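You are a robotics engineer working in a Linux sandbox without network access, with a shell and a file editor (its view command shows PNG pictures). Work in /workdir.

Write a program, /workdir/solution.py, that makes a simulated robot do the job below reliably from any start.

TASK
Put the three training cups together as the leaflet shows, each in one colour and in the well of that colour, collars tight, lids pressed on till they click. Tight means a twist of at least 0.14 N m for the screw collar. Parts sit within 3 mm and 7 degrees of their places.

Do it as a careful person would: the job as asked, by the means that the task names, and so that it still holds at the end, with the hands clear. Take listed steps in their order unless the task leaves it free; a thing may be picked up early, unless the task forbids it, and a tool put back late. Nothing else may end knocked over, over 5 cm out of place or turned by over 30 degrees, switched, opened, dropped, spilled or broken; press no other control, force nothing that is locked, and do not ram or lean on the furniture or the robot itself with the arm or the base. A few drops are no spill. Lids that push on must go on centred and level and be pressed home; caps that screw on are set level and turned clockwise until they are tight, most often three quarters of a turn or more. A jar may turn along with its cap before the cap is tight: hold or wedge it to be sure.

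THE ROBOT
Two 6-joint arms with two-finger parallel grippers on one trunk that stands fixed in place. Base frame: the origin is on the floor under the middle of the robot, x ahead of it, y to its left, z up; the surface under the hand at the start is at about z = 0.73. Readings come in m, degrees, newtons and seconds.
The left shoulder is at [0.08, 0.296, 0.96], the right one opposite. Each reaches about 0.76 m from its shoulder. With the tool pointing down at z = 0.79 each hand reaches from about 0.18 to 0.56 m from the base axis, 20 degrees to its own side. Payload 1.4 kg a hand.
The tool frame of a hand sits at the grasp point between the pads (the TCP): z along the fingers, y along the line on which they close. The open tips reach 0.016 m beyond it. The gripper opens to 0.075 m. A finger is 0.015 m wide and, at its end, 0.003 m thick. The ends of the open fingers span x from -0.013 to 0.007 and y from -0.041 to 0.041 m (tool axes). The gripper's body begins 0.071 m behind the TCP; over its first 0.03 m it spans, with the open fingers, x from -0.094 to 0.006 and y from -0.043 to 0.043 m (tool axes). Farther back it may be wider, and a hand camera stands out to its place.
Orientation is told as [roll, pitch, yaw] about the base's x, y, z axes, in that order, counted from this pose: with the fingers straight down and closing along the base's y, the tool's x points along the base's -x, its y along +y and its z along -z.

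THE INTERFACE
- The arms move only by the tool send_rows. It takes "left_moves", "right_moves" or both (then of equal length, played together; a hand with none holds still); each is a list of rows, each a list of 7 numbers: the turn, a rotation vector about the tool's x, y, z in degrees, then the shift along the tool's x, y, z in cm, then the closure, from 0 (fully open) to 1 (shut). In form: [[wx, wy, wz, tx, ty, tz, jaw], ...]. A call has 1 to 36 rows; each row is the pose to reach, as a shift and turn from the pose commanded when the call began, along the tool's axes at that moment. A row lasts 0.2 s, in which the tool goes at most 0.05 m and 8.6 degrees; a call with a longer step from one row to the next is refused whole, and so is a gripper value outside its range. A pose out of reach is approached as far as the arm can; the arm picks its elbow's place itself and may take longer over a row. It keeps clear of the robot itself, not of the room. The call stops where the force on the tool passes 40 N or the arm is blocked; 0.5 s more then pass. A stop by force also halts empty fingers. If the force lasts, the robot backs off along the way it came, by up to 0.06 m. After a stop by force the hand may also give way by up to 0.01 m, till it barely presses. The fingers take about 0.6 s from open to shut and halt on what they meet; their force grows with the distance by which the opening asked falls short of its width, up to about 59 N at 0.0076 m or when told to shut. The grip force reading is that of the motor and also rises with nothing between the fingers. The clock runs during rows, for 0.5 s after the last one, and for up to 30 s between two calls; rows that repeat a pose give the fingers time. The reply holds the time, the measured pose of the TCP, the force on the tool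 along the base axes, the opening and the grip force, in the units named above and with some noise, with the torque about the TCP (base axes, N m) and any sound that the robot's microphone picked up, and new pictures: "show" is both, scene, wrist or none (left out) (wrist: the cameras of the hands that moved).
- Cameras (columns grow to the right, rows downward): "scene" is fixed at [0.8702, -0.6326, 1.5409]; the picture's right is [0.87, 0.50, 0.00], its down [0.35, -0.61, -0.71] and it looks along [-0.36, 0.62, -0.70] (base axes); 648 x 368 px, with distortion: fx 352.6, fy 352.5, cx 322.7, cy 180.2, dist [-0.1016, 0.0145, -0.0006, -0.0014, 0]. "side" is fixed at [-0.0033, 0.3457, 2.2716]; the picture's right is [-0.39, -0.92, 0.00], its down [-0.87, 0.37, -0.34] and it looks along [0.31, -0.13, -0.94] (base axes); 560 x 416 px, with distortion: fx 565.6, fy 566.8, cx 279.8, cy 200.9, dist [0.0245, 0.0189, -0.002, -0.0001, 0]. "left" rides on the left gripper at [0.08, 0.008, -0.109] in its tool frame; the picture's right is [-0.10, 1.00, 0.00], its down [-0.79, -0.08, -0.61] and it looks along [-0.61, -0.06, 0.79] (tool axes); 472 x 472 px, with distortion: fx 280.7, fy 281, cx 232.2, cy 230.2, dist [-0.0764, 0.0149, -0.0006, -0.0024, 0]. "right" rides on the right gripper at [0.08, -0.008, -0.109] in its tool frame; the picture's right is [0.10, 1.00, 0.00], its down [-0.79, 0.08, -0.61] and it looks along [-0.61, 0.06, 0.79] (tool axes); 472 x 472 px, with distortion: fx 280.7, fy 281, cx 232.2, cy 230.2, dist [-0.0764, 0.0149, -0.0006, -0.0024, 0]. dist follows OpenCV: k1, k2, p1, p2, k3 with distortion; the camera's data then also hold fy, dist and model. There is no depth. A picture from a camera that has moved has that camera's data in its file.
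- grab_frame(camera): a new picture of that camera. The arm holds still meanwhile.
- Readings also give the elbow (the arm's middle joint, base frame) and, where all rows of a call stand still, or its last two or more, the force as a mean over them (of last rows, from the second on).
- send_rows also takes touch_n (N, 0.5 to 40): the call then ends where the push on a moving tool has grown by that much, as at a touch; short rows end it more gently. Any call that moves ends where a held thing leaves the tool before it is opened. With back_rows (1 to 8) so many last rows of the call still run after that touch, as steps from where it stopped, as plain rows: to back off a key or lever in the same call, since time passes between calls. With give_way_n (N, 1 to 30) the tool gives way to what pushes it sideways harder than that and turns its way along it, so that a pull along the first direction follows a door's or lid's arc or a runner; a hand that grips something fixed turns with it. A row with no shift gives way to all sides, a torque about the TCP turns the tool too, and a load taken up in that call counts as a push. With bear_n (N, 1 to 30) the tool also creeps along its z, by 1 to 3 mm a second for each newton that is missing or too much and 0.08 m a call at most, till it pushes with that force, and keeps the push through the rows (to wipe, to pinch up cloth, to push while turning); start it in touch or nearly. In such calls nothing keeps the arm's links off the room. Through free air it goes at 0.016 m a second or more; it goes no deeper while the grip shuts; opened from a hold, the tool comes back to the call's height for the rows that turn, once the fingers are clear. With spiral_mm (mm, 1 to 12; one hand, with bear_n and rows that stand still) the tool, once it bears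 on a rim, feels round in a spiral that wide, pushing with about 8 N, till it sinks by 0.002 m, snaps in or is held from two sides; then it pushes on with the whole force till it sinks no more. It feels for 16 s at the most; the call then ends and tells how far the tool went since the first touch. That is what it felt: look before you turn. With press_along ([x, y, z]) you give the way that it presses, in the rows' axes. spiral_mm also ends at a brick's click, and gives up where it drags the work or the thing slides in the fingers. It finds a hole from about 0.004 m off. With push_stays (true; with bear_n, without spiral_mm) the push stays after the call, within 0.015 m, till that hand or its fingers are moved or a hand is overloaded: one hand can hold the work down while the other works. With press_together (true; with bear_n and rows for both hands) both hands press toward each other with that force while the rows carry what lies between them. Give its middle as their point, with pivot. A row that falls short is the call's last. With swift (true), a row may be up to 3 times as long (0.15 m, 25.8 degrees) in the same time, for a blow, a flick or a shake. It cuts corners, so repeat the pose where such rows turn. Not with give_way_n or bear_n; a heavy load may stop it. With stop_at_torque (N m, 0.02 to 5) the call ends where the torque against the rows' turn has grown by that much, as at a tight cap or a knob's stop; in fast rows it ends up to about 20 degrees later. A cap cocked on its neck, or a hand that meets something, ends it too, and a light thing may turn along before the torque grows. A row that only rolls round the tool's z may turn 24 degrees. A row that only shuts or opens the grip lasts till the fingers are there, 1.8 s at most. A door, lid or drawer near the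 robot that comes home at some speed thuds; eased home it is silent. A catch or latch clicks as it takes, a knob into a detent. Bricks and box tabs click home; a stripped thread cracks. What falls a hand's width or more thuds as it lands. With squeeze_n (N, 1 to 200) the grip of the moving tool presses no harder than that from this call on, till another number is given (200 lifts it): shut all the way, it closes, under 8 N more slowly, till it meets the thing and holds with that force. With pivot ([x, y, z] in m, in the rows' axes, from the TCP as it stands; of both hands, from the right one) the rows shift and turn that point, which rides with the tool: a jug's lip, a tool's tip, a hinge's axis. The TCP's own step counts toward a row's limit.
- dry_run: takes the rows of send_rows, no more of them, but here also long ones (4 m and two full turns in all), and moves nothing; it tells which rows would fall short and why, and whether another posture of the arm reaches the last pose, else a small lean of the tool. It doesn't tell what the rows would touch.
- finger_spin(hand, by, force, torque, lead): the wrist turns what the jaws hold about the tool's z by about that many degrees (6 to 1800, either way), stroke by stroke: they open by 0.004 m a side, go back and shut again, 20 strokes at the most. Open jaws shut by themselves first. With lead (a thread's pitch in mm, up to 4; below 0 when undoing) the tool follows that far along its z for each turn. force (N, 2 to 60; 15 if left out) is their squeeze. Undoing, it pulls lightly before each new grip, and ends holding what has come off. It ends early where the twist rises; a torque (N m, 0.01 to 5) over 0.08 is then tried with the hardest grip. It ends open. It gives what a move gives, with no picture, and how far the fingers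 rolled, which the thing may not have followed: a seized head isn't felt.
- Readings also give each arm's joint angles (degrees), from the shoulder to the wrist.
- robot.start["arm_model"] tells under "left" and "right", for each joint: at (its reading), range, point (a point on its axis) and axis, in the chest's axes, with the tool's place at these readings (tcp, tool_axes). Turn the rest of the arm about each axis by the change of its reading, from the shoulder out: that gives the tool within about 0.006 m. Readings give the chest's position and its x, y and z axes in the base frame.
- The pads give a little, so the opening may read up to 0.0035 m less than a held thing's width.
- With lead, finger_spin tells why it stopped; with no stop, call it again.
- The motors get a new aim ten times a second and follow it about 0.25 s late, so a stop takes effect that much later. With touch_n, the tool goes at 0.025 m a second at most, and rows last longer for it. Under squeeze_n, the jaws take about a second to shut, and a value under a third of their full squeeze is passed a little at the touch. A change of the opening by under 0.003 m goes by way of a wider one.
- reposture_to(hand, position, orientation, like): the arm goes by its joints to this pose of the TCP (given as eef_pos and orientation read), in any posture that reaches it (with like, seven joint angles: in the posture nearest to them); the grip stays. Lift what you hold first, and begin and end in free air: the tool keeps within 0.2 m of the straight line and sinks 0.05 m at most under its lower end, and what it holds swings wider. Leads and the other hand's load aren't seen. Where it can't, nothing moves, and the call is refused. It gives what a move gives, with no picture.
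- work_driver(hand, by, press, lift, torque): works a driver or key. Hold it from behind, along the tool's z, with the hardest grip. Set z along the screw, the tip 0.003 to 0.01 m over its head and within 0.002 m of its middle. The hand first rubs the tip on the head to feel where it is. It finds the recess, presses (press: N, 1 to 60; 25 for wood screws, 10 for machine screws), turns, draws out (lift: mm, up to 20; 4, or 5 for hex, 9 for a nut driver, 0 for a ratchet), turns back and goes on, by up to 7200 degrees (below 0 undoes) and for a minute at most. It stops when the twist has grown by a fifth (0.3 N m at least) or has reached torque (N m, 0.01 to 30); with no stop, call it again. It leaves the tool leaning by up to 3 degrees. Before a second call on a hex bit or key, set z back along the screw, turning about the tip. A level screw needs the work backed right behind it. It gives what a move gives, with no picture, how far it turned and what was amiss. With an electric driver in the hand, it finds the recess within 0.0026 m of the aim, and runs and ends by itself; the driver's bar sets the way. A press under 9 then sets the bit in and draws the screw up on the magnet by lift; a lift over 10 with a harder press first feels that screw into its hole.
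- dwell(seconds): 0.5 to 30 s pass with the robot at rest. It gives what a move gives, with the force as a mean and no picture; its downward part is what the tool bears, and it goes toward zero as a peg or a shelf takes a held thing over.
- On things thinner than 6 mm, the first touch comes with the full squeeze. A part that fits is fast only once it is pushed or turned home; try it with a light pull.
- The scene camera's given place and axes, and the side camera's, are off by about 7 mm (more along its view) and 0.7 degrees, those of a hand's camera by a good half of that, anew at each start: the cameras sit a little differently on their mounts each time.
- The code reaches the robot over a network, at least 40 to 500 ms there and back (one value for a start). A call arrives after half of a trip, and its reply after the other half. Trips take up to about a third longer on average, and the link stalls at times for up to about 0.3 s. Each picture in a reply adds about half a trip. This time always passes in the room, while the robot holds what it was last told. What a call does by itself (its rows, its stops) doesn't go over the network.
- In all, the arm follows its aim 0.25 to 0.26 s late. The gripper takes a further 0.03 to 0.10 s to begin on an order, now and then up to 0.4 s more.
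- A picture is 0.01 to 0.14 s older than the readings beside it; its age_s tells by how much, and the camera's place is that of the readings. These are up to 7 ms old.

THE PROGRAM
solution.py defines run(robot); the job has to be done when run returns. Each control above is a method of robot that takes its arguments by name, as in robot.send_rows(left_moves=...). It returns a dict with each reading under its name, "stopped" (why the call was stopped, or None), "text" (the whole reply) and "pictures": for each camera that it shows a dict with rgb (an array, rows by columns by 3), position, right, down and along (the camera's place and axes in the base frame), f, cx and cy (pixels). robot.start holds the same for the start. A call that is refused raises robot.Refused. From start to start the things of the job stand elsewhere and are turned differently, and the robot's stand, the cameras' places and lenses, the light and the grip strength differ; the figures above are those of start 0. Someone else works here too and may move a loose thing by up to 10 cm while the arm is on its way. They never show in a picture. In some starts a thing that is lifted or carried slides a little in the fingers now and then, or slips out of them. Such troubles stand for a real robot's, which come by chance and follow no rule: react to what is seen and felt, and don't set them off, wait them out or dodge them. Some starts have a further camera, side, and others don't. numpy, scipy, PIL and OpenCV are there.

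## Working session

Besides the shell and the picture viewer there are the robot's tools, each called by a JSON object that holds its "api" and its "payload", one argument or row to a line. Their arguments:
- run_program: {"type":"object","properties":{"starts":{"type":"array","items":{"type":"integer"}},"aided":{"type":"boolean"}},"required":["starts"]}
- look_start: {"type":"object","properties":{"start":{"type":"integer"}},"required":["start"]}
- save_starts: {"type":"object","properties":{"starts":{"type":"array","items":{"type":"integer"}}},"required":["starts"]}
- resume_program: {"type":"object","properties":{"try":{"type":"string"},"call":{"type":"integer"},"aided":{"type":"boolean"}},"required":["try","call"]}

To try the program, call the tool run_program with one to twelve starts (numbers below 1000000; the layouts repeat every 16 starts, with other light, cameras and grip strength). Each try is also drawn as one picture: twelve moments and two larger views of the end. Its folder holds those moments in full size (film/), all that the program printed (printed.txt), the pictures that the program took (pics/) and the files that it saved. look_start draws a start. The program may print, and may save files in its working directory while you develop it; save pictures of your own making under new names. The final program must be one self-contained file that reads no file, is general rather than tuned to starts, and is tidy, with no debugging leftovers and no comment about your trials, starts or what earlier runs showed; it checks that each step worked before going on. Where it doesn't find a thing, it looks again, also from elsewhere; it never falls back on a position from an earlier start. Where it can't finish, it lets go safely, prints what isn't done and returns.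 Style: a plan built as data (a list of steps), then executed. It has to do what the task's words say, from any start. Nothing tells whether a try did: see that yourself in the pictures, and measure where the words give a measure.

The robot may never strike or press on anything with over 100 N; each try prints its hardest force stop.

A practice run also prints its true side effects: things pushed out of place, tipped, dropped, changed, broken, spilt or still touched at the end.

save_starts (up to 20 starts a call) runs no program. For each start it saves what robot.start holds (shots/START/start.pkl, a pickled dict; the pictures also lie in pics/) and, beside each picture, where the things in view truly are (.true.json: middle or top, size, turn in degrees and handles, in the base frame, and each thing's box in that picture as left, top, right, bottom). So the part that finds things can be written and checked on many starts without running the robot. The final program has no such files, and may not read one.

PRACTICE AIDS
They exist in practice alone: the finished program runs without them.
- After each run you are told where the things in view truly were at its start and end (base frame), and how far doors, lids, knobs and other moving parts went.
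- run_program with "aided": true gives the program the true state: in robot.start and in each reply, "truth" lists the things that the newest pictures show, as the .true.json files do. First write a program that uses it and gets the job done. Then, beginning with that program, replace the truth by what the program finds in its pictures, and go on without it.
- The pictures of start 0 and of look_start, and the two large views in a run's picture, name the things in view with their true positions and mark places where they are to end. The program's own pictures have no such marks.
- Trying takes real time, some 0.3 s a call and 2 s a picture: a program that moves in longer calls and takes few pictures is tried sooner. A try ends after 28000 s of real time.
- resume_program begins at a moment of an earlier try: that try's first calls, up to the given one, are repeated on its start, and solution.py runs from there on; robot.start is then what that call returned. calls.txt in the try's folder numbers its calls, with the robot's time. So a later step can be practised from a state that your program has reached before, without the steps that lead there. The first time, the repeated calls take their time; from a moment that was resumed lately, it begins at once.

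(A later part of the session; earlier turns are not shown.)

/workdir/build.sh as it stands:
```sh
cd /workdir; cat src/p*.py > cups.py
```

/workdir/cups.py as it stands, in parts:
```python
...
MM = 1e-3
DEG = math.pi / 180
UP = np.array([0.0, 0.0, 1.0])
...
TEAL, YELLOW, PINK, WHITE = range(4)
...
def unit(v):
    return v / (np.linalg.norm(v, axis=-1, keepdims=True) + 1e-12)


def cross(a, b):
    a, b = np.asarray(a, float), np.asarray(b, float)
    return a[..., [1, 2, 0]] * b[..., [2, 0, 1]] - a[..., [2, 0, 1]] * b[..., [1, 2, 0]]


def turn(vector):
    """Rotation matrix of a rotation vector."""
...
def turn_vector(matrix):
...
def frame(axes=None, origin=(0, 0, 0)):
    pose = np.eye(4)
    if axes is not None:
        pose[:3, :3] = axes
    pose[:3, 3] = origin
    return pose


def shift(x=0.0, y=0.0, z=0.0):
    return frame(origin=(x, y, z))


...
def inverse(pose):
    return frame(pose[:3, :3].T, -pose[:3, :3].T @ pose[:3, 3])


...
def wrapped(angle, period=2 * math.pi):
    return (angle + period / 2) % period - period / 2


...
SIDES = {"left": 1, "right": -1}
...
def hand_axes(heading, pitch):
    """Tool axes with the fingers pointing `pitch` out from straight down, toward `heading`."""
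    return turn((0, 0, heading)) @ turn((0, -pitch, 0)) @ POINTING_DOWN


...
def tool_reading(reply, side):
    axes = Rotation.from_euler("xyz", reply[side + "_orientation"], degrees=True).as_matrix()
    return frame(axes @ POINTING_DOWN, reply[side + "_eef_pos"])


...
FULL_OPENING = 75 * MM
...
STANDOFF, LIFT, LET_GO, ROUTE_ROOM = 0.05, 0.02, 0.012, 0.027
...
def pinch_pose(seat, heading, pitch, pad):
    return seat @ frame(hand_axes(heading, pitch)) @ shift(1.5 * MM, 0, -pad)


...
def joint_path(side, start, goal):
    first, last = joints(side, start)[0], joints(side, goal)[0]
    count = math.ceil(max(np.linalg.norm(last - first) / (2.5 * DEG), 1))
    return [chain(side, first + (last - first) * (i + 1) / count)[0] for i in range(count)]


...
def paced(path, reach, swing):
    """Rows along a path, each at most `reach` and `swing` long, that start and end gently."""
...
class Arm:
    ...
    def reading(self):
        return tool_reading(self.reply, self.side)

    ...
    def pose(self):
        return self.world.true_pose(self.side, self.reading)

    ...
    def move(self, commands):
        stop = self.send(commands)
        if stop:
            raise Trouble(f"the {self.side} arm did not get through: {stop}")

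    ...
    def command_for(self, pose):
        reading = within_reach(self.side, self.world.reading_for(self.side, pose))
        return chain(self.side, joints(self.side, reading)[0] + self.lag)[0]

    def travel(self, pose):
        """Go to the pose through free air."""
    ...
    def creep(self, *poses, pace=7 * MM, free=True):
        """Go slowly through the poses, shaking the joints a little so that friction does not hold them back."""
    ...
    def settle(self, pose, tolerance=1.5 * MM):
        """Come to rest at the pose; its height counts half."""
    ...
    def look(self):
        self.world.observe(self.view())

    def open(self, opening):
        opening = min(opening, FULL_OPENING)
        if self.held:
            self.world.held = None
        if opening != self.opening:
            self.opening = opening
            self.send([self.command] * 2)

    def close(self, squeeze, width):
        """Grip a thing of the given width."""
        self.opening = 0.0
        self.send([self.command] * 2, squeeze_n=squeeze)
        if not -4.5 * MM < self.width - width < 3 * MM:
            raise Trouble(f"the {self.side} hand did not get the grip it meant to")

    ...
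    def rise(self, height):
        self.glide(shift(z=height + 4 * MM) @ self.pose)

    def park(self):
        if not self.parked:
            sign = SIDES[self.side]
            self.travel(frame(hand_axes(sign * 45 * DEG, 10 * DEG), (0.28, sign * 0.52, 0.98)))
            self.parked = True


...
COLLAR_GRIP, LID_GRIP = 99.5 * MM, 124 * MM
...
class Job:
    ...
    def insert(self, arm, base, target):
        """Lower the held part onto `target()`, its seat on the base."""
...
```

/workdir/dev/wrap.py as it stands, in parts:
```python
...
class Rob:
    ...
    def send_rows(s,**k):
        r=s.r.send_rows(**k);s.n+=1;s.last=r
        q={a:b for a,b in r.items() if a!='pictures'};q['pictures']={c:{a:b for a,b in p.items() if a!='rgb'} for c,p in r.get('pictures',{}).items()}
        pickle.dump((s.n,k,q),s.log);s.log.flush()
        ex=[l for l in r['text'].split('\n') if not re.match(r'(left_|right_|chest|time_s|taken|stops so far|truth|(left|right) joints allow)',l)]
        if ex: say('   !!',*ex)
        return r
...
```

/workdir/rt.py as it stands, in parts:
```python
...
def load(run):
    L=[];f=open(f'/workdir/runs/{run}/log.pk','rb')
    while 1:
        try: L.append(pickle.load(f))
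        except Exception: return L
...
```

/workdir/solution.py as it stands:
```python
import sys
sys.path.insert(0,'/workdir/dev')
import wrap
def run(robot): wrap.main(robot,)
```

```bash
cd /workdir && cut -c1-220 runs/015_start0/out.txt | tail -50; echo; grep -n "" runs/015_start0/solution.py | tail -40
```

```text
4  settled0[-0.1 -0.0 -0.6] r [454.4 -55.5 854.4] c-r [0.2 0.0 0.6] F [0.4 0.1 -0.6] T [0.01, -0.01, 0.01] w74.9 g0 
5 grip r [454.3 -55.3 854.5] c-r [0.3 -0.2 0.5] F [0.3 0.0 0.1] T [0.03, 0.01, -0.03] w51.5 g59 
6 lift r [452.3 -56.9 923.3] c-r [2.4 1.4 12.0] F [-1.0 -0.7 -1.9] T [0.02, -0.05, -0.02] w51.5 g59 
    [('spout', [0.451, -0.057, 0.927], 26.0, 1), ('g cup', [0.451, -0.058, 0.865], -26.0, 1), (' ring', [0.45, -0.057, 0.871], 162.0, 1), ('ollar', [0.452, -0.057, 0.913], -50.0, 1)]
18 station settled3[0.3 -0.3 0.6] r [380.3 -50.3 970.6] c-r [1.7 1.3 4.7] F [0.7 1.1 -0.8] T [-0.05, 0.05, -0.01] w51.5 g59 
23 pre settled1[-0.7 -0.1 0.4] l [379.5 93.7 921.6] c-r [-0.3 0.0 1.0] F [0.3 0.3 0.3] T [-0.02, -0.01, -0.01] w74.8 g0 
    [('spout', [0.38, -0.051, 0.976], 55, 59.0, -19), ('g cup', [0.38, 0.0, 0.941], 55, 11.0, -72), (' ring', [0.38, -0.005, 0.943], 55, -164.0, 116), ('ollar', [0.38, -0.039, 0.968], 55, -3.0, -95)]
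[ 0.38020379 -0.00289346  0.93720335]
29 at settled1[0.3 0.5 -0.4] l [380.4 35.2 910.3] c-r [0.3 -1.0 2.0] F [-0.4 -0.3 -0.6] T [-0.01, 0.0, -0.05] w74.8 g0 
    [('spout', [0.38, -0.051, 0.976], 55, 59.0, -19), ('g cup', [0.38, 0.0, 0.941], 55, 11.0, -72), (' ring', [0.38, -0.005, 0.943], 55, -164.0, 116), ('ollar', [0.38, -0.039, 0.968], 55, -3.0, -95)]
31 grip l [380.1 34.9 910.5] c-r [0.6 -0.7 1.9] F [-0.3 0.6 -0.4] T [-0.03, -0.02, -0.04] w50.5 g58 
    [('spout', [0.38, -0.051, 0.976], 55, 59.0, -19), ('g cup', [0.381, 0.0, 0.941], 55, 11.0, -72), (' ring', [0.381, -0.005, 0.943], 55, -164.0, 116), ('ollar', [0.381, -0.039, 0.969], 55, -3.0, -95)]
36 a=4 R-2.6 L0.0[(np.float64(0.19), np.float64(-0.14)), (np.float64(0.14), np.float64(-0.15)), (np.float64(0.16), np.float64(-0.16))] r [380.1 -49.7 971.2] c-r [2.2 0.8 3.9] F [0.4 -1.2 -1.3] T [-0.05, -0.18, 0.07] w51.
    [('spout', [0.38, -0.05, 0.977], 55, 58.0, -20), ('g cup', [0.38, 0.0, 0.941], 55, 11.0, -72), (' ring', [0.38, -0.005, 0.944], 55, -164.0, 116), ('ollar', [0.38, -0.039, 0.969], 55, -4.0, -97)]
40 a=8 R-5.5 L-0.5[(np.float64(0.36), np.float64(-0.32)), (np.float64(0.29), np.float64(-0.26)), (np.float64(0.27), np.float64(-0.25))] r [379.3 -49.1 971.5] c-r [3.4 0.1 3.4] F [1.0 -0.8 -1.0] T [-0.02, -0.3, 0.2] w51.5
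43 a=12 R-8.9 L-1.5[(np.float64(0.51), np.float64(-0.51)), (np.float64(0.45), np.float64(-0.48)), (np.float64(0.39), np.float64(-0.42))] r [378.7 -48.9 971.9] c-r [4.2 -0.2 2.8] F [-0.5 -0.1 -1.2] T [-0.02, -0.43, 0.27] 
    [('spout', [0.378, -0.05, 0.977], 55, 55.0, -22), ('g cup', [0.377, 0.001, 0.942], 55, 10.0, -73), (' ring', [0.378, -0.004, 0.944], 55, -165.0, 115), ('ollar', [0.378, -0.038, 0.969], 55, -7.0, -102)]
47 a=16 R-11.7 L-2.3[(np.float64(0.63), np.float64(-0.67)), (np.float64(0.61), np.float64(-0.59)), (np.float64(0.54), np.float64(-0.56))] r [377.7 -48.8 971.9] c-r [5.4 -0.5 2.6] F [-1.0 -1.5 -2.2] T [-0.03, -0.5, 0.39] 
50 a=20 R-14.7 L-3.3[(np.float64(0.82), np.float64(-0.74)), (np.float64(0.73), np.float64(-0.73)), (np.float64(0.73), np.float64(-0.68))] r [376.5 -47.5 972.2] c-r [6.6 -1.9 2.0] F [0.0 -1.8 -1.2] T [-0.01, -0.63, 0.54] 
    [('spout', [0.375, -0.048, 0.978], 54, 51.0, -25), ('g cup', [0.374, 0.002, 0.942], 54, 10.0, -73), (' ring', [0.374, -0.003, 0.944], 54, -166.0, 113), ('ollar', [0.376, -0.037, 0.97], 54, -10.0, -107)]
54 a=24 R-18.1 L-3.6[(np.float64(0.83), np.float64(-0.77)), (np.float64(0.76), np.float64(-0.72)), (np.float64(0.7), np.float64(-0.7))] r [376.4 -47.2 972.6] c-r [6.8 -2.4 1.4] F [-0.6 -1.4 -2.1] T [-0.02, -0.62, 0.57] w
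57 a=28 R-21.5 L-4.0[(np.float64(0.84), np.float64(-0.85)), (np.float64(0.81), np.float64(-0.81)), (np.float64(0.8), np.float64(-0.77))] r [376.5 -46.9 973.2] c-r [6.7 -2.9 0.5] F [-0.5 -1.2 -1.7] T [-0.09, -0.66, 0.52] 
    [('spout', [0.375, -0.047, 0.979], 54, 45.0, -30), ('g cup', [0.373, 0.004, 0.943], 54, 7.0, -78), (' ring', [0.373, -0.001, 0.945], 54, -168.0, 110), ('ollar', [0.375, -0.035, 0.971], 54, -15.0, -115)]
61 a=32 R-23.8 L-4.9[(np.float64(1.08), np.float64(-1.04)), (np.float64(1.02), np.float64(-1.01)), (np.float64(0.99), np.float64(-0.98))] r [375.3 -46.4 973.7] c-r [8.0 -3.5 -0.2] F [-1.3 -1.2 -2.3] T [-0.09, -0.86, 0.66
64 a=36 R-26.9 L-5.8[(np.float64(1.22), np.float64(-1.17)), (np.float64(1.2), np.float64(-1.1)), (np.float64(1.1), np.float64(-1.08))] r [374.2 -45.3 974.1] c-r [9.1 -4.9 -0.9] F [-1.3 -2.3 -2.5] T [-0.05, -0.96, 0.76] w
    [('spout', [0.373, -0.045, 0.98], 53, 42.0, -33), ('g cup', [0.37, 0.005, 0.943], 53, 7.0, -78), (' ring', [0.37, 0.0, 0.945], 53, -169.0, 108), ('ollar', [0.372, -0.034, 0.971], 53, -18.0, -120)]
68 a=40 R-30.0 L-6.7[(np.float64(1.39), np.float64(-1.28)), (np.float64(1.31), np.float64(-1.23)), (np.float64(1.25), np.float64(-1.2))] r [372.9 -44.6 974.9] c-r [10.4 -5.8 -2.0] F [-2.3 -0.9 -2.7] T [-0.11, -1.11, 0.84
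71 a=44 R-33.0 L-7.3[(np.float64(1.47), np.float64(-1.4)), (np.float64(1.36), np.float64(-1.33)), (np.float64(1.3), np.float64(-1.28))] r [372.4 -44.1 975.4] c-r [10.7 -6.6 -2.7] F [-1.4 -0.7 -3.2] T [-0.11, -1.18, 0.88]
    [('spout', [0.371, -0.043, 0.981], 53, 39.0, -36), ('g cup', [0.367, 0.006, 0.943], 53, 5.0, -82), (' ring', [0.367, 0.001, 0.946], 53, -170.0, 107), ('ollar', [0.37, -0.033, 0.973], 53, -22.0, -125)]
75 a=48 R-36.1 L-8.1[(np.float64(1.53), np.float64(-1.47)), (np.float64(1.45), np.float64(-1.38)), (np.float64(1.41), np.float64(-1.35))] r [372.2 -43.3 975.7] c-r [10.9 -7.6 -3.4] F [-1.5 -0.8 -3.4] T [-0.08, -1.23, 0.9
78 a=52 R-40.7 L-8.5[(np.float64(1.34), np.float64(-1.36)), (np.float64(1.29), np.float64(-1.33)), (np.float64(1.23), np.float64(-1.27))] r [372.5 -43.0 976.5] c-r [10.3 -8.2 -4.4] F [-2.4 0.0 -2.8] T [0.02, -1.06, 0.83]
    [('spout', [0.37, -0.042, 0.982], 52, 36.0, -39), ('g cup', [0.366, 0.006, 0.943], 52, 5.0, -82), (' ring', [0.366, 0.001, 0.946], 52, -170.0, 107), ('ollar', [0.369, -0.032, 0.973], 52, -26.0, -130)]
82 a=56 R-47.1 L-6.3[(np.float64(0.84), np.float64(-0.91)), (np.float64(0.86), np.float64(-0.89)), (np.float64(0.85), np.float64(-0.87))] r [375.8 -43.6 977.2] c-r [6.5 -7.9 -5.4] F [-0.8 1.6 -2.1] T [0.11, -0.68, 0.5] w
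85 a=60 R-49.3 L-6.8[(np.float64(1.28), np.float64(-1.24)), (np.float64(1.18), np.float64(-1.11)), (np.float64(1.09), np.float64(-1.07))] r [374.9 -43.7 977.8] c-r [7.3 -8.0 -6.2] F [-2.0 -0.6 -3.1] T [0.21, -1.0, 0.81] 
    [('spout', [0.369, -0.045, 0.981], 52, 37.0, -38), ('g cup', [0.366, 0.004, 0.942], 52, 5.0, -82), (' ring', [0.366, -0.001, 0.945], 52, -171.0, 105), ('ollar', [0.369, -0.034, 0.972], 52, -27.0, -132)]
89 a=68 R-57.6 L-6.8[(np.float64(1.1), np.float64(-1.06)), (np.float64(1.06), np.float64(-1.05)), (np.float64(1.04), np.float64(-1.0))] r [375.9 -43.8 979.0] c-r [5.7 -8.4 -7.8] F [-1.7 -0.2 -2.1] T [0.1, -0.87, 0.67] w4
    [('spout', [0.367, -0.046, 0.981], 51, 36.0, -39), ('g cup', [0.364, 0.002, 0.942], 51, 4.0, -83), (' ring', [0.364, -0.002, 0.945], 51, -171.0, 105), ('ollar', [0.367, -0.035, 0.972], 51, -28.0, -133)]
93 a=76 R-69.0 L-3.9[(np.float64(0.6), np.float64(-0.5)), (np.float64(0.58), np.float64(-0.49)), (np.float64(0.58), np.float64(-0.5))] r [381.6 -45.6 980.9] c-r [-0.9 -7.0 -10.1] F [0.3 0.4 -0.7] T [0.18, -0.45, 0.41] w4
    [('spout', [0.367, -0.047, 0.982], 51, 37.0, -38), ('g cup', [0.366, 0.001, 0.943], 51, 4.0, -83), (' ring', [0.366, -0.004, 0.945], 51, -171.0, 105), ('ollar', [0.367, -0.037, 0.973], 51, -27.0, -132)]
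97 a=84 R-78.6 L-4.4[(np.float64(0.07), np.float64(-0.03)), (np.float64(0.04), np.float64(-0.05)), (np.float64(0.03), np.float64(-0.06))] r [388.8 -49.5 983.0] c-r [-9.0 -3.4 -12.5] F [-0.2 -1.1 -0.1] T [-0.01, -0.09, 0.
    [('spout', [0.366, -0.049, 0.974], 54, 36.0, -39), ('g cup', [0.365, 0.001, 0.937], 54, 4.0, -83), (' ring', [0.365, -0.004, 0.94], 54, -172.0, 104), ('ollar', [0.366, -0.038, 0.966], 54, -26.0, -130)]

1:import sys,os
2:sys.path.insert(0,'/workdir/dev')
3:from y import *
4:def run(robot):
5:    rb=Log(robot);f=open('out.txt','w')
6:    try:
7:        L=CA(rb,'left',0,f);R=CA(rb,'right',0,f);R.jaw=0;L.jaw=0;h='right'
8:        R.cmd=lastcmd(h,[('008_start0',88),('012_start0',97),('013_start0',27+3)])
9:        W=np.array([.4545,-.0555,.748])
10:        z=.855;pitch=25;y0=45
11:        R.rel([0,0,.005]);G=T(tool(y0,pitch),[*W[:2],z])
12:        R.to(up(G,.002));R.settle(G);R.grip(1,'grip',squeeze_n=200)
13:        hold=inv(G)@T(Rz(y0*D),W)
14:        R.to(up(G,.08),'lift');R.see('collar',W)
15:        S=T(tool(90,80),[.38,-.05,.97]);R.to(S);R.settle(S,'station')
16:        C=R.true()@hold;u=C[:3,2]
17:        H=T(tool(-90,80),C[:3,3]+u*.003)
18:        P=H@T(np.eye(3),[0,0,-.06]);L.to(P);L.settle(P,'pre')
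19:        def show():
20:            r=rb.grab_frame(camera='left');o=[]
21:            for t in r['truth']:
22:                if np.linalg.norm(np.array(t['centre'])-C[:3,3])<.13 and t['centre'][2]>.85:
23:                    a=t['yaw']*D;d=np.array([math.cos(a),math.sin(a),0]);d[2]=-(d@u)/u[2];d=C[:3,:3].T@d
24:                    o.append((t['name'][-5:],t['centre'],t['tilt'],t['yaw'],round(math.degrees(math.atan2(d[1],d[0])))))
25:            print('   ',o,file=f,flush=True)
26:        show();print(C[:3,3]+u*.049,file=f)
27:        L.to(H,v=.015);L.settle(H,'at');show();L.grip(1,'grip',squeeze_n=200);show();rb.grab_frame(camera='scene')
28:        c0=R.cmd.copy();X=R.read();ur=(X@hold)[:3,2];pr=X[:3,3]
29:        for a in list(range(4,61,4))+list(range(68,120,8)):
30:            Q=rv(-ur*a*D);r=R.go(T(Q,pr-Q@pr)@c0,w=2,hold=2)
31:            ds=[r]+[rb.dwell(seconds=.5) for i in range(2)]
32:            turn=lambda A,X0:vr(A.read()[:3,:3]@X0[:3,:3].T)@ur/D
33:            if a==4: XL=L.read()
34:            R.say('a=%d R%.1f L%.1f'%(a,turn(R,X),turn(L,XL))+str([(round(d['right_wrist_torque']@ur,2),round(d['left_wrist_torque']@ur,2)) for d in ds]),r)
35:            if a%8==4: show()
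36:            if r['stopped'] or 'reach' in r['text'] or 'crack' in r['text']: break
37:    finally: rb.save()
```

```bash
cd /workdir && for r in 008 009 010 012 013; do echo "## $r"; ls runs/${r}_start0 | tr '\n' ' '; echo; done; python3 - <<'EOF'
import pickle,glob
for r in ['008','009','010','012','013','014']:
    try: f=open(f'/workdir/runs/{r}_start0/log.pkl','rb')
    except Exception as e: print(e);continue
    L=[]
    while 1:
        try: L.append(pickle.load(f))
        except Exception: break
    if len(L)==1: L=L[0]
    print(r,len(L),type(L[0]),[type(x) for x in L[0]] if isinstance(L[0],(tuple,list)) else list(L[0])[:12])
EOF
```

```text
## 008
calls.txt film film.png log.pkl out.txt pics printed.txt solution.py 
## 009
calls.txt film film.png log.pkl out.txt pics printed.txt solution.py 
## 010
calls.txt film film.png log.pkl out.txt pics printed.txt solution.py 
## 012
calls.txt film film.png log.pkl out.txt pics printed.txt solution.py 
## 013
calls.txt film film.png log.pkl out.txt pics printed.txt solution.py 
008 89 <class 'tuple'> [<class 'str'>, <class 'dict'>, <class 'dict'>]
009 59 <class 'tuple'> [<class 'str'>, <class 'dict'>, <class 'dict'>]
010 124 <class 'tuple'> [<class 'str'>, <class 'dict'>, <class 'dict'>]
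012 98 <class 'tuple'> [<class 'str'>, <class 'dict'>, <class 'dict'>]
013 79 <class 'tuple'> [<class 'str'>, <class 'dict'>, <class 'dict'>]
014 150 <class 'tuple'> [<class 'str'>, <class 'dict'>, <class 'dict'>]
```

```bash
cd /workdir && python3 - <<'EOF'
import pickle,glob,numpy as np
for r in ['008','009','010','012','013','014','016','017']:
    f=open(f'/workdir/runs/{r}_start0/log.pkl','rb')
    L=pickle.load(f);o=[];last=None
    for i,(nm,k,q) in enumerate(L):
        T=q.get('truth',[])
        near=lambda n:[t for t in T if t['name']==n and np.linalg.norm(np.array(t['centre'][:2])-(.4545,-.0555))<.01 and t['centre'][2]>.79]
        a,b=near('screw collar'),near('training cup')
        if a and b:
            v=(a[0]['centre'][2],int((a[0]['yaw']-b[0]['yaw']+180)%360-180),int(b[0]['yaw']))
            if v!=last: o.append((i,*v))
            last=v
    print(r,o)
EOF
cut -c1-200 runs/016_start0/out.txt | head -40
```

```text
008 [(77, 0.927, 24, 80), (78, 0.874, 24, 80), (79, 0.875, 25, 80), (80, 0.876, 25, 80), (81, 0.879, 25, 80), (82, 0.878, 25, 80), (83, 0.879, 25, 80), (85, 0.866, 25, 80), (86, 0.864, 25, 80)]
009 [(0, 0.864, 21, 84), (1, 0.861, 21, 84), (3, 0.858, 21, 84), (5, 0.854, 21, 84), (7, 0.852, 21, 84), (9, 0.851, 21, 84), (11, 0.851, 4, 82), (13, 0.851, -15, 81), (15, 0.851, -34, 80), (17, 0.851, -53, 79), (27, 0.851, -54, 61), (29, 0.851, -73, 60), (31, 0.851, -79, 46), (33, 0.851, -82, 29), (35, 0.851, -81, 28), (43, 0.851, -87, 15), (45, 0.851, -91, -1), (47, 0.851, -102, -10), (49, 0.851, -110, -23), (51, 0.85, -109, -23)]
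010 [(0, 0.864, 21, 84), (1, 0.852, 21, 84), (4, 0.851, -7, 83), (6, 0.851, -36, 83), (8, 0.851, -66, 83), (10, 0.851, -65, 81), (11, 0.852, -65, 85), (12, 0.852, -66, 86), (14, 0.851, -66, 87), (24, 0.85, -95, 87), (25, 0.851, -95, 87), (26, 0.85, -125, 87), (28, 0.85, -154, 87), (31, 0.85, -155, 89), (32, 0.851, -155, 90), (33, 0.851, -154, 90), (34, 0.85, -154, 90), (42, 0.85, -155, 90), (44, 0.85, 176, 90), (46, 0.849, 147, 90), (48, 0.849, 117, 90), (62, 0.85, 118, 89), (64, 0.849, 88, 89), (66, 0.849, 59, 89), (68, 0.848, 30, 89), (70, 0.849, 30, 89), (82, 0.849, 30, 88), (84, 0.848, 0, 88), (86, 0.848, -28, 87), (88, 0.848, -57, 87), (102, 0.848, -58, 87), (104, 0.848, -87, 87), (106, 0.847, -117, 87), (108, 0.847, -146, 87), (122, 0.847, -145, 86)]
012 [(0, 0.864, 21, 84), (1, 0.853, 21, 84), (2, 0.852, 21, 84), (4, 0.851, 21, 84), (5, 0.851, -26, 82), (6, 0.851, -75, 81), (7, 0.851, -74, 80), (8, 0.851, -75, 80), (14, 0.851, -74, 80), (15, 0.851, -75, 81), (16, 0.85, -124, 80), (17, 0.85, -173, 79), (18, 0.849, 138, 78), (30, 0.849, 89, 77), (31, 0.849, 39, 77), (32, 0.848, -10, 76), (48, 0.848, -11, 76), (49, 0.848, -10, 76), (50, 0.848, -30, 76), (52, 0.848, -49, 75), (54, 0.848, -69, 75), (56, 0.847, -89, 75), (58, 0.847, -108, 75), (60, 0.847, -128, 74), (62, 0.847, -147, 74), (64, 0.847, -168, 74), (66, 0.849, -169, 74), (67, 0.847, -169, 74), (75, 0.847, -168, 74), (76, 0.847, 173, 73), (78, 0.847, 152, 73), (80, 0.847, 133, 72), (82, 0.846, 114, 72), (84, 0.846, 94, 72), (86, 0.846, 75, 71), (88, 0.846, 55, 71), (90, 0.845, 34, 71), (92, 0.846, 34, 71)]
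013 [(0, 0.846, 38, 69), (2, 0.845, 37, 70), (3, 0.846, 27, 69), (5, 0.846, 14, 69), (7, 0.846, 2, 69), (9, 0.845, -10, 69), (11, 0.845, -21, 68), (13, 0.845, -22, 58), (14, 0.845, -23, 58), (15, 0.845, -23, 47), (17, 0.845, -23, 35), (19, 0.845, -23, 23), (21, 0.845, -24, 12), (22, 0.845, -23, 11), (23, 0.845, -24, 0), (25, 0.845, -23, -13), (27, 0.845, -24, -25), (29, 0.846, -24, -26), (30, 0.845, -24, -26), (32, 0.845, -24, -18), (39, 0.845, -24, -29), (41, 0.845, -24, -41), (42, 0.845, -25, -41), (43, 0.845, -25, -53), (45, 0.845, -24, -65), (47, 0.845, -24, -77), (49, 0.845, -25, -88), (51, 0.845, -25, -100), (53, 0.845, -25, -112), (55, 0.845, -25, -123), (57, 0.845, -25, -135), (59, 0.845, -25, -147), (61, 0.845, -25, -159), (63, 0.845, -25, -172), (65, 0.845, -25, -173), (66, 0.845, -26, -171)]
014 [(0, 0.845, -24, -26), (15, 0.845, -24, -40), (16, 0.845, -24, -41), (20, 0.845, -24, -56), (21, 0.845, -25, -56), (25, 0.845, -25, -71), (26, 0.845, -25, -72), (30, 0.845, -25, -87), (35, 0.845, -25, -103), (40, 0.845, -25, -104), (50, 0.845, -25, -118), (51, 0.845, -26, -118), (52, 0.845, -25, -119), (55, 0.845, -26, -133), (56, 0.845, -26, -134), (60, 0.845, -26, -149), (62, 0.845, -26, -150), (65, 0.845, -26, -164), (66, 0.845, -26, -165), (70, 0.845, -26, -180), (71, 0.845, -27, 180), (75, 0.845, -26, 178), (87, 0.845, -27, 164), (89, 0.845, -26, 163), (92, 0.845, -26, 148), (93, 0.845, -27, 148), (97, 0.845, -27, 133), (99, 0.845, -26, 132), (102, 0.845, -27, 117), (107, 0.845, -27, 101), (112, 0.845, -27, 99), (113, 0.845, -27, 98), (122, 0.845, -28, 85), (123, 0.845, -27, 84), (127, 0.845, -27, 69), (128, 0.845, -28, 69), (129, 0.845, -27, 68), (132, 0.845, -27, 53), (134, 0.845, -28, 53), (137, 0.845, -27, 37), (138, 0.845, -28, 37), (142, 0.845, -28, 21), (143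, 0.845, -28, 20), (147, 0.845, -27, 19)]
016 [(0, 0.845, -24, -26), (7, 0.846, -24, -28), (9, 0.845, -24, -28), (24, 0.845, -24, -30), (39, 0.845, -24, -38), (54, 0.845, -25, -87), (55, 0.845, -25, -88), (65, 0.845, -25, -87), (67, 0.845, -25, -136)]
017 [(0, 0.845, -24, -26), (9, 0.845, -24, -31), (24, 0.845, -24, -38), (40, 0.845, -24, -39), (41, 0.845, -26, -86), (42, 0.845, -25, -88), (56, 0.846, -25, -87), (57, 0.845, -25, -87), (58, 0.845, -26, -135), (59, 0.845, -26, -136), (97, 0.846, -26, -136), (98, 0.845, -27, -136), (100, 0.845, -26, -136), (106, 0.846, -27, -136), (108, 0.846, -26, -137), (116, 0.846, -26, -138)]
4  settled0[-0.5 0.0 -0.4] r [454.0 -55.5 855.6] c-r [0.5 -0.0 0.4] F [-0.5 -0.3 -0.1] T [-0.04, -0.02, -0.01] w74.9 g0 
5 grip r [454.3 -55.5 855.7] c-r [0.2 -0.0 0.3] F [0.2 -0.1 0.8] T [0.04, -0.01, -0.01] w51.4 g58 
6 press r [451.8 -57.6 851.0] c-r [-43.6 -37.0 -60.1] F [1.2 0.6 18.4] T [0.14, 0.19, 0.08] w51.4 g59 
7 tq 0.10 turned -1.8 r [454.3 -55.8 855.5] c-r [-50.0 -35.6 -65.4] F [-1.3 -0.2 0.0] T [0.02, -0.03, 0.02] w51.4 g59 stopped in row 3 (right hand): the torque grew by the amount asked; the commanded 
9  r [452.9 -57.1 854.7] c-r [1.7 1.6 1.4] F [-2.2 -0.7 0.3] T [0.04, -0.03, 0.02] w75.1 g0 
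    [('spout', [0.453, -0.055, 0.859], 25.0, 0), ('g cup', [0.454, -0.056, 0.797], -28.0, 0), (' ring', [0.454, -0.055, 0.802], 160.0, 0), ('ollar', [0.454, -0.056, 0.845], -52.0, 0)]
21  settled3[0.3 -0.5 0.5] r [454.8 -56.0 856.5] c-r [2.5 3.3 6.0] F [0.5 -0.7 -0.3] T [-0.02, -0.03, -0.01] w75.1 g0 
22 grip r [455.7 -55.5 857.0] c-r [1.6 2.8 5.5] F [0.0 0.6 -0.4] T [0.0, 0.0, -0.01] w51.6 g59 
23 press r [452.7 -58.0 851.2] c-r [-44.5 -36.6 -60.3] F [1.5 0.7 20.0] T [0.16, 0.2, 0.02] w51.6 g59 
24 tq 0.14 turned -2.6 r [456.4 -53.8 856.4] c-r [-52.2 -37.6 -66.3] F [0.7 1.3 2.4] T [-0.05, 0.03, 0.03] w51.6 g59 stopped in row 3 (right hand): the torque grew by the amount asked; the commanded p
26  r [454.5 -55.2 855.3] c-r [0.0 -0.3 0.7] F [0.7 0.7 1.0] T [0.03, -0.03, -0.02] w74.2 g0 
    [('spout', [0.456, -0.054, 0.859], 22.0, 0), ('g cup', [0.456, -0.054, 0.797], -30.0, 0), (' ring', [0.456, -0.053, 0.802], 158.0, 0), ('ollar', [0.456, -0.054, 0.845], -54.0, 0)]
36  settled3[-0.4 0.3 0.2] r [454.1 -55.2 856.2] c-r [5.2 3.4 6.9] F [-0.3 -0.2 0.1] T [0.04, 0.0, -0.01] w74.2 g0 
37 grip r [454.0 -55.2 856.2] c-r [5.3 3.4 6.9] F [-0.3 0.2 -0.6] T [0.02, -0.01, 0.0] w51.7 g59 
38 press r [451.1 -58.6 850.4] c-r [-42.9 -35.9 -59.4] F [1.1 1.3 20.7] T [0.27, 0.27, 0.01] w51.7 g59 
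39 tq 0.18 turned -7.2 r [453.9 -54.7 855.4] c-r [-49.9 -36.7 -65.4] F [0.0 0.4 0.8] T [0.06, 0.03, 0.01] w51.7 g59 stopped in row 4 (right hand): the torque grew by the amount asked; the commanded po
41  r [451.8 -57.4 854.9] c-r [2.8 1.9 1.3] F [-0.8 -0.7 0.4] T [0.04, -0.03, -0.03] w74.6 g0 
    [('spout', [0.455, -0.054, 0.859], 15.0, 0), ('g cup', [0.456, -0.054, 0.797], -38.0, 0), (' ring', [0.455, -0.053, 0.802], 150.0, 0), ('ollar', [0.456, -0.054, 0.845], -62.0, 0)]
51  settled3[0.6 0.3 -0.5] r [455.1 -55.2 855.5] c-r [4.6 3.3 8.5] F [0.3 0.6 -0.2] T [0.03, 0.03, 0.03] w74.6 g0 
52 grip r [455.1 -55.7 855.5] c-r [4.6 3.8 8.6] F [-0.5 -0.3 -1.2] T [0.0, 0.03, -0.03] w51.5 g59 
53 press r [452.5 -58.2 850.4] c-r [-44.3 -36.4 -59.5] F [1.6 0.7 19.9] T [0.21, 0.3, 0.04] w51.5 g59 
54 tq 0.22 turned -49.4 r [452.4 -55.9 850.3] c-r [-50.2 -34.8 -59.8] F [-0.1 0.2 18.3] T [0.1, -0.01, 0.14] w51.5 g60 
56  r [453.9 -55.7 853.7] c-r [0.7 0.2 2.4] F [0.5 0.4 0.1] T [0.02, -0.02, 0.03] w74.5 g0 
    [('spout', [0.456, -0.054, 0.859], -36.0, 0), ('g cup', [0.456, -0.055, 0.797], -88.0, 0), (' ring', [0.456, -0.054, 0.802], 100.0, 0), ('ollar', [0.456, -0.055, 0.845], -113.0, 0)]
64  settled2[0.1 -0.5 0.6] r [454.6 -56.0 856.6] c-r [5.5 4.6 7.1] F [-1.5 -0.1 -0.6] T [0.01, 0.01, -0.02] w74.5 g0 
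65 grip r [455.4 -55.6 856.7] c-r [4.7 4.2 7.0] F [-1.5 -1.3 -0.1] T [-0.01, -0.01, 0.02] w51.4 g59 
66 press r [455.2 -54.3 855.4] c-r [-92.4 -77.0 -105.0] F [0.3 0.0 3.8] T [-0.02, 0.15, 0.0] w51.4 g58 stopped in row 10 (right hand): the arm was blocked; the commanded pose is now the measured one s
67 tq 0.18 turned -48.2 r [455.6 -53.3 855.8] c-r [-103.7 -70.8 -105.5] F [-0.4 -0.8 5.5] T [-0.22, -0.04, 0.05] w51.4 g59  stops so far: 1
69  r [491.1 -24.4 972.8] c-r [-38.3 -30.5 -122.7] F [1.4 2.0 0.9] T [-0.08, 0.0, 0.0] w75.0 g0  heard: thud stops so far: 1
    []
81  settled3[-0.1 0.2 -10.8] r [454.4 -55.3 845.2] c-r [-83.8 -69.6 -93.0] F [-1.7 -0.6 -0.7] T [0.02, 0.0, 0.0] w75.0 g0  stops so far: 1
82 grip r [454.7 -55.1 845.5] c-r [-84.1 -69.8 -93.3] F [-0.4 0.0 -0.5] T [0.01, 0.0, 0.01] w0.0 g43  stops so far: 1
```

```bash
cd /workdir && ls runs/024_start2/w | grep step | tr '\n' ' '; cat > solution.py <<'EOF'
import sys,pickle,math
sys.path.insert(0,'/workdir/dev')
import wrap
from cups import *
def run(robot):
    f=open('out.txt','w')
    def say(*a): print(*a,file=f,flush=True)
    np.set_printoptions(precision=3,suppress=True,linewidth=200)
    job=Job(robot)
    first,n,w,arms,ch=pickle.load(open('/workdir/runs/024_start2/w/step17_502.pk','rb'));job.world=w;job.chosen=ch
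    for s,d in arms.items(): job.arms[s].__dict__.update(d,world=w,reply=robot.start)
    L,R=job.arms['left'],job.arms['right']
    collar,cup=ch['collar',PINK],ch['cup',PINK]
    L.park()
    G=pinch_pose(shift(*collar.pose[:2,3],cup.pose[2,3]+COLLAR_GRIP),45*DEG,25*DEG,9*MM)
    R.open(FULL_OPENING);R.travel(G@shift(z=-STANDOFF));R.look();R.creep(G@shift(z=-STANDOFF),G);R.settle(G);R.close(200,.0525)
    hold=inverse(R.pose)@shift(*cup.pose[:3,3])
    R.rise(.13)
    S=frame(hand_axes(90*DEG,80*DEG),(.38,-.05,.97))
    R.move(paced([R.command,*joint_path('right',R.command,R.command_for(S))],.025,6*DEG));R.creep(S)
    C=R.pose@hold;u=C[:3,2]
    def truth():
        T=robot.grab_frame(camera='left')['truth']
        near=lambda nm:min([t for t in T if t['name']==nm] or [None],key=lambda t:t and -t['centre'][2])
        return near('training cup'),near('screw collar')
    H=frame(hand_axes(-90*DEG,80*DEG),C[:3,3]+u*.003)
    P=H@shift(z=-.07)
    L.move(paced([L.command,*joint_path('left',L.command,L.command_for(P))],.03,7*DEG));L.creep(P)
    a,b=truth();say(a,b,C[:3,3]+u*.049,u)
    H=shift(*(np.array(a['centre'])-C[:3,3]-u*.049))@H
    L.creep(H@shift(z=-.05),H);L.settle(H);L.close(200,.051)
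    ur=(R.reading@hold)[:3,2];pr=(R.reading@hold)[:3,3]
    c0={'right':R.command.copy(),'left':L.command.copy()};cur=dict(c0)
    hl=inverse(L.pose)@R.pose@hold;ul=(L.reading@hl)[:3,2];pl=(L.reading@hl)[:3,3]
    ax={'right':(ur,pr),'left':(ul,pl)};ang={'left':0,'right':0}
    def go(r,l,step=2):
        n=max(2,math.ceil(max(abs(r-ang['right']),abs(l-ang['left']))/step));k={}
        for s,a in (('right',r),('left',l)):
            rows=[]
            for i in range(n):
                Q=turn(-ax[s][0]*(ang[s]+(a-ang[s])*(i+1)/n)*DEG);M=frame(Q,ax[s][1]-Q@ax[s][1])@c0[s];d=inverse(cur[s])@M
                rows.append([*(turn_vector(d[:3,:3])/DEG).tolist(),*(100*d[:3,3]).tolist(),1.0])
            k[s+'_moves']=rows;cur[s]=M;ang[s]=a
        q=robot.send_rows(**k)
        if q['stopped'] or 'reach' in q['text']: say('STOP',q['stopped'])
        return q
    X={s:job.arms[s].reading for s in SIDES}
    def state(q):
        return np.array([np.array(q['right_wrist_torque'])@u,-np.array(q['left_wrist_torque'])@u]),np.array([turn_vector(tool_reading(q,s)[:3,:3]@X[s][:3,:3].T)@u/DEG for s in ('right','left')])
    e1=unit(cross(u,UP));e2=cross(u,e1)
    def rel():
        a,b=truth();o=[]
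        for t in (a,b):
            y=t['yaw']*DEG;d=np.array([math.cos(y),math.sin(y),0]);d[2]=-(d@u)/u[2];o.append(math.atan2(d@e2,d@e1))
        return wrapped(o[1]-o[0])/DEG
    base=0
    def measure():
        v=[]
        for d in (-3.7,-2.8,-2.1,-1.2,-.4,.5,1.3,2.2,2.9,3.8):
            go(base+d,d);v.append(rel())
        q=go(base,0);return '%.2f +-%.2f'%(np.mean(v),np.std(v)/3),state(q)
    say('start',measure())
    for a in (1.2,2,2.7,3.4,4.2,5,6,8,10):
        q=go(base+a,0,1);t=state(q);t2=state(robot.dwell(seconds=.5))
        base+=max(0,a-t[0].mean()/.076)*.7
        q=go(base,0);say('a',a,'T',t[0],t2[0],'turn',t[1],'back',state(q)[0],'rel',measure())
    for a in range(-3,-46,-3):
        q=go(base+a,0,1);say('undo',a,*state(q),'%.1f'%rel())
    for a in range(-43,6,2):
        q=go(base+a,0,1);say('do',a,*state(q),'%.1f'%rel())
EOF
sh build.sh
```

```text
step00_0.pk step01_24.pk step02_24.pk step03_42.pk step04_58.pk step05_74.pk step06_93.pk step07_112.pk step08_135.pk step09_154.pk step10_170.pk step11_185.pk step12_203.pk step13_286.pk step14_306.pk step15_396.pk step16_417.pk step17_502.pk step18_536.pk step19_546.pk step20_564.pk step21_575.pk step22_593.pk step23_603.pk step24_607.pk step25_609.pk step26_613.pk 
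```

{"api": "resume_program", "payload": {
  "try": "024_start2",
  "call": 502,
  "aided": true
}}

```text
start 2: the program ran to its end; ended at 1551 s after 329 calls; force stops 1, the hardest at 40 N; side effects: cups pink is still touched; cups pink collar is still touched; picture: runs/025_start2/film.png
truly, at the start (base frame, m): training cup middle [0.541, 0.331, 0.79], turned -64.0 degrees; handle ring middle [0.683, -0.169, 0.764], turned 74.0 degrees; drinking spout middle [0.474, -0.263, 0.76], turned 121.0 degrees; training cup middle [0.36, 0.141, 0.779], turned -175.0 degrees; handle ring middle [0.591, 0.216, 0.77], turned 104.0 degrees; drinking spout middle [0.464, -0.423, 0.749], turned -101.0 degrees; training cup middle [0.446, 0.459, 0.79], turned 115.0 degrees; handle ring middle [0.6, 0.04, 0.771], turned -90.0 degrees; drinking spout middle [0.664, -0.276, 0.76], turned -131.0 degrees; screw collar middle [0.357, -0.082, 0.742], turned 150.0 degrees; cup lid middle [0.696, -0.359, 0.753], turned -53.0 degrees; screw collar middle [0.382, -0.38, 0.749], turned -135.0 degrees; cup lid middle [0.35, -0.271, 0.747], turned -20.0 degrees; screw collar middle [0.556, -0.424, 0.742], turned 96.0 degrees; cup lid middle [0.552, -0.263, 0.758], turned 93.0 degrees; cup holder middle [0.455, 0.04, 0.754], turned -90.0 degrees
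truly, at the end (base frame, m): training cup middle [0.455, 0.133, 0.797], turned -104.0 degrees; handle ring middle [0.454, 0.134, 0.802], turned 86.0 degrees; drinking spout middle [0.454, 0.134, 0.859], turned 164.0 degrees; training cup middle [0.454, 0.038, 0.797], turned -8.0 degrees; handle ring middle [0.454, 0.037, 0.802], turned -97.0 degrees; drinking spout middle [0.378, -0.048, 0.97], turned -13.0 degrees; training cup middle [0.376, 0.003, 0.934], turned 90.0 degrees; handle ring middle [0.376, -0.002, 0.937], turned -53.0 degrees; drinking spout middle [0.454, 0.038, 0.859], turned 74.0 degrees; screw collar middle [0.455, 0.133, 0.845], turned 74.0 degrees; cup lid middle [0.697, -0.359, 0.753], turned -53.0 degrees; screw collar middle [0.454, 0.038, 0.845], turned 19.0 degrees; cup lid middle [0.35, -0.271, 0.747], turned -20.0 degrees; screw collar middle [0.377, -0.036, 0.963], turned 179.0 degrees; cup lid middle [0.552, -0.263, 0.758], turned 93.0 degrees; cup holder middle [0.454, 0.039, 0.754], turned -90.0 degrees
```

```bash
cd /workdir && cut -c1-220 runs/025_start2/out.txt; grep -A3 "===== 16" runs/024_start2/out.txt | grep look | cut -c1-330; grep -B3 "===== 17" runs/024_start2/out.txt | grep look | cut -c1-330
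```

```text
{'name': 'training cup', 'centre': [0.378, 0.002, 0.935], 'size': [0.052, 0.052, 0.098], 'yaw': 93.0, 'tilt': 55, 'foot_top_z': [0.885, 0.985]} {'name': 'screw collar', 'centre': [0.378, -0.038, 0.963], 'size': [0.053, 0
start ('90.87 +-0.25', (array([-0.05,  0.03]), array([-0.146, -0.129])))
a 1.2 T [0.135 0.097] [0.076 0.079] turn [-0.481 -0.377] back [-0.021 -0.008] rel ('91.04 +-0.23', (array([-0.031,  0.022]), array([-0.046,  0.123])))
a 2 T [0.189 0.096] [0.165 0.114] turn [-0.759 -0.385] back [-0.052  0.005] rel ('90.98 +-0.20', (array([0.072, 0.085]), array([-0.347, -0.115])))
a 2.7 T [0.159 0.125] [0.14  0.137] turn [-1.142 -0.512] back [-0.121 -0.052] rel ('90.99 +-0.21', (array([ 0.028, -0.006]), array([-0.549,  0.101])))
a 3.4 T [0.279 0.219] [0.213 0.191] turn [-2.478 -0.847] back [-0.212 -0.155] rel ('89.95 +-0.19', (array([0.051, 0.046]), array([-1.084,  0.102])))
a 4.2 T [0.275 0.239] [0.194 0.221] turn [-2.946 -0.986] back [-0.06   0.014] rel ('89.66 +-0.20', (array([0.022, 0.002]), array([-1.472,  0.315])))
a 5 T [0.339 0.29 ] [0.281 0.278] turn [-4.084 -1.165] back [-0.044 -0.009] rel ('89.20 +-0.18', (array([0.018, 0.01 ]), array([-2.555, -0.042])))
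a 6 T [0.413 0.383] [0.324 0.344] turn [-5.428 -1.586] back [-0.133 -0.063] rel ('88.39 +-0.25', (array([0.012, 0.07 ]), array([-2.823,  0.504])))
a 8 T [0.42  0.375] [0.373 0.366] turn [-7.056 -1.915] back [-0.146 -0.071] rel ('87.42 +-0.16', (array([-0.037,  0.055]), array([-4.823,  0.211])))
a 10 T [0.596 0.563] [0.521 0.528] turn [-10.07   -2.479] back [-0.18  -0.082] rel ('85.75 +-0.18', (array([-0.141, -0.088]), array([-6.537,  0.669])))
undo -3 [-0.444 -0.338] [-5.049  1.718] 86.0
undo -6 [-0.316 -0.283] [-1.688  2.01 ] 87.1
undo -9 [-0.15  -0.168] [1.998 1.861] 92.3
undo -12 [-0.067 -0.121] [5.208 1.654] 96.3
undo -15 [-0.022 -0.044] [8.846 1.258] 100.2
undo -18 [-0.035 -0.052] [12.492  0.991] 103.5
undo -21 [ 0.035 -0.02 ] [15.118  0.804] 106.7
undo -24 [-0.018 -0.083] [18.39   0.648] 110.5
undo -27 [ 0.041 -0.001] [21.563  0.512] 115.1
undo -30 [-0.037 -0.051] [24.499  0.385] 118.0
undo -33 [ 0.013 -0.035] [28.046  0.451] 122.2
undo -36 [0.008 0.003] [31.053  0.249] 124.8
undo -39 [-0.044  0.01 ] [33.844  0.19 ] 128.0
undo -42 [-0.017 -0.008] [36.45   0.094] 130.5
STOP None
undo -45 [-0.049 -0.021] [36.684  0.183] 131.7
do -43 [-0.011 -0.009] [34.464  0.252] 128.7
do -41 [-0.047 -0.024] [32.564  0.338] 126.1
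do -39 [-0.007 -0.028] [30.589  0.376] 123.5
do -37 [-0.012 -0.007] [28.594  0.452] 122.2
do -35 [0.004 0.016] [26.76   0.462] 119.4
do -33 [ 0.003 -0.012] [24.161  0.462] 118.0
do -31 [0.024 0.031] [22.45   0.441] 115.1
do -29 [0.029 0.011] [20.229  0.42 ] 113.6
do -27 [ 0.001 -0.006] [18.346  0.307] 112.0
do -25 [-0.028  0.014] [16.396  0.355] 108.9
do -23 [-0.014  0.013] [14.467  0.344] 107.3
do -21 [-0.005  0.037] [12.289  0.381] 105.7
do -19 [ 0.031 -0.004] [10.47   0.259] 104.1
do -17 [-0.009 -0.01 ] [8.479 0.248] 100.8
do -15 [0.129 0.048] [6.669 0.248] 99.1
do -13 [0.023 0.01 ] [5.013 0.121] 97.4
do -11 [0.067 0.054] [ 2.897 -0.069] 96.3
do -9 [0.067 0.109] [ 0.873 -0.217] 94.6
do -7 [0.117 0.14 ] [-0.796 -0.4  ] 92.9
do -5 [0.187 0.157] [-2.287 -0.514] 91.7
do -3 [0.235 0.211] [-3.668 -0.706] 91.7
do -1 [0.332 0.268] [-5.206 -0.896] 90.0
do 1 [0.414 0.321] [-6.455 -1.294] 88.9
do 3 [0.465 0.387] [-8.423 -1.542] 88.9
do 5 [0.512 0.502] [-10.177  -1.68 ] 87.7
420 1098s   look r | pink collar [457.4 -57.0 839.8] t0.2 h15 q0.89/82 err[1.3 -2.0 1.3] T0 Y-177.0 | pink ring [457.3 -57.5 828.4] t0.7 h93 q0.86/106 err[1.6 -2.6 1.9] T0 Y-87.0 | pink cup [457.3 -56.9 748.5] t0.5 h-27 q0.95/33 err[1.3 -2.3 0.5] T0 Y47.0
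501 1296s   look r | pink collar [457.2 -55.9 832.8] t0.2 h15 q0.85/72 err[1.1 -1.8 0.3] T0 Y135.0 | pink ring [457.3 -56.4 828.4] t0.7 h-90 q0.83/103 err[1.5 -2.6 1.9] T0 Y-90.0 | pink cup [457.4 -56.1 748.5] t0.3 h-27 q0.95/37 err[1.4 -2.4 0.5] T0 Y44.0
```

```bash
cd /workdir
cat vo.py; python3 vo.py 024_start12 103 118 230; echo; python3 vo.py 024_start4 203 212 260
```

```text
import sys,glob,re
# vo.py RUN_startS from to [maxlines]
f=f'/workdir/runs/{sys.argv[1]}/out.txt'
a,b=int(sys.argv[2]),int(sys.argv[3]);n=0;W=int(sys.argv[4]) if len(sys.argv)>4 else 230;last=None
for l in open(f):
    m=re.match(r'(\d+) ',l)
    if m: n=int(m.group(1))
    if a<=n<=b and 'travel' not in l and l!=last:
        l2=re.sub(r'\s+',' ',l).replace('teal ','t.').replace('yellow ','y.').replace('pink ','p.')
        l2=re.sub(r'\| \S+ \[[^\]]*\] t\S+ h\S+ UNSEEN( err\[[^\]]*\] T\S+ Y\S+)?','|U',l2)
        print(l2[:W])
    last=l
103 286s look l ~t.ring | p.cup [458.0 -56.3 748.9] t0.6 h-44 q0.80/133 err[2.3 -0.7 0.9] T0 Y121.0 | holder [458.6 38.4 741.0] t0.0 h-0 q0.73/31 err[3.6 -1.6 0.5] T0 Y-90.0 
103 286s ===== 5 put the ring on the t.cup real 359 cpu 41 
103 286s plan t t.ring [688.2 -154.9 756.5] t75.0 h-17 q0.93/75 err[7.7 -4.8 -0.8] T76 Y-18.0 r [681.7 -158.8 783.4] q[ 20 45 -59] d0.492 lean56 b90 w4 c12.7 -> [330.0 420.0 782.9] 
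107 310s look r | t.ring [685.0 -152.1 758.5] t75.6 h-18 q0.80/152 err[4.4 -1.9 1.4] T76 Y-18.0 | t.cup [459.1 133.7 748.7] t0.2 h-15 q0.95/54 err[3.2 -1.2 0.7] T0 Y50.0 
108 314s creep [0.2 -0.4 -0.9] [0.1 0.2 0.1] F [-1.8, 1.8, 0.4] 
109 316s closed 3.9 
111 319s look r | t.ring [682.3 -153.4 779.3] t77.0 h-18 q0.86/127 err[4.5 -3.2 1.8] T77 Y-19.0 | t.cup [459.1 133.8 748.7] t0.2 h-15 q0.96/61 err[3.2 -1.1 0.7] T0 Y50.0 grip [0.4 0.6 -0.4] [-0.6 0.1 0.7] w3.9 
111 319s placing r [305.2 402.9 785.0] q[-43 81 -91] d0.511 lean91 
114 331s look r | t.ring [330.3 421.7 809.8] t0.7 h26 q0.85/128 err[6.3 -1.0 3.3] T1 Y26.0 |U grip [0.3 0.6 -0.2] [-0.6 0.0 0.7] w3.9 
115 332s !! right hand out of reach, approached as far as the arm can: row 1 (row 1: the arm would meet the robot's body; short by 0.003 m and 0.0 degrees) 
115 332s PRINT put the ring on the t.cup: the right arm did not get through: a pose was out of reach 
116 334s !! the right forearm leant on something, up to 5 N 
116 334s PRINT put aside t.ring 
116 334s placing r [341.5 295.2 783.2] q[-15 83 -35] d0.451 lean59 
117 335s regain None 

203 597s look r | spout [453.6 138.7 840.5] t0.1 h45 q0.86/107 err[-0.4 3.7 0.5] T0 Y120.0 | t.cup [454.0 138.4 748.3] t0.3 h-30 q0.80/34 err[0.1 3.7 0.3] T0 Y153.0 
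203 597s ===== 9 put a spout on the y.cup real 696 cpu 79 
203 597s plan t spout [665.5 -361.9 741.5] t0.8 h20 UNSEEN err[5.3 2.2 0.5] T0 Y160.0 r [658.2 -360.5 779.3] q[11 93 4] d0.459 lean41 b40 w16 c0.3 -> False 
206 604s look r | spout [665.4 -361.9 741.5] t0.8 h20 q0.70/133 err[5.2 2.2 0.5] T0 Y160.0 |U 
207 609s creep [0.0 -0.6 -4.3] [-0.1 0.5 0.1] F [-3.0, 0.3, -0.3] 
208 612s creep [0.8 0.2 0.4] [0.0 0.1 0.0] F [2.2, -0.1, -0.2] 
209 614s PRINT put a spout on the y.cup: the right hand did not get the grip it meant to 
211 618s plan t spout [665.4 -361.9 741.5] t0.8 h20 q0.70/133 err[4.2 3.2 0.5] T0 Y160.0 r [658.1 -360.5 779.3] q[11 93 4] d0.459 lean41 b40 w16 c0.3 -> False 
```

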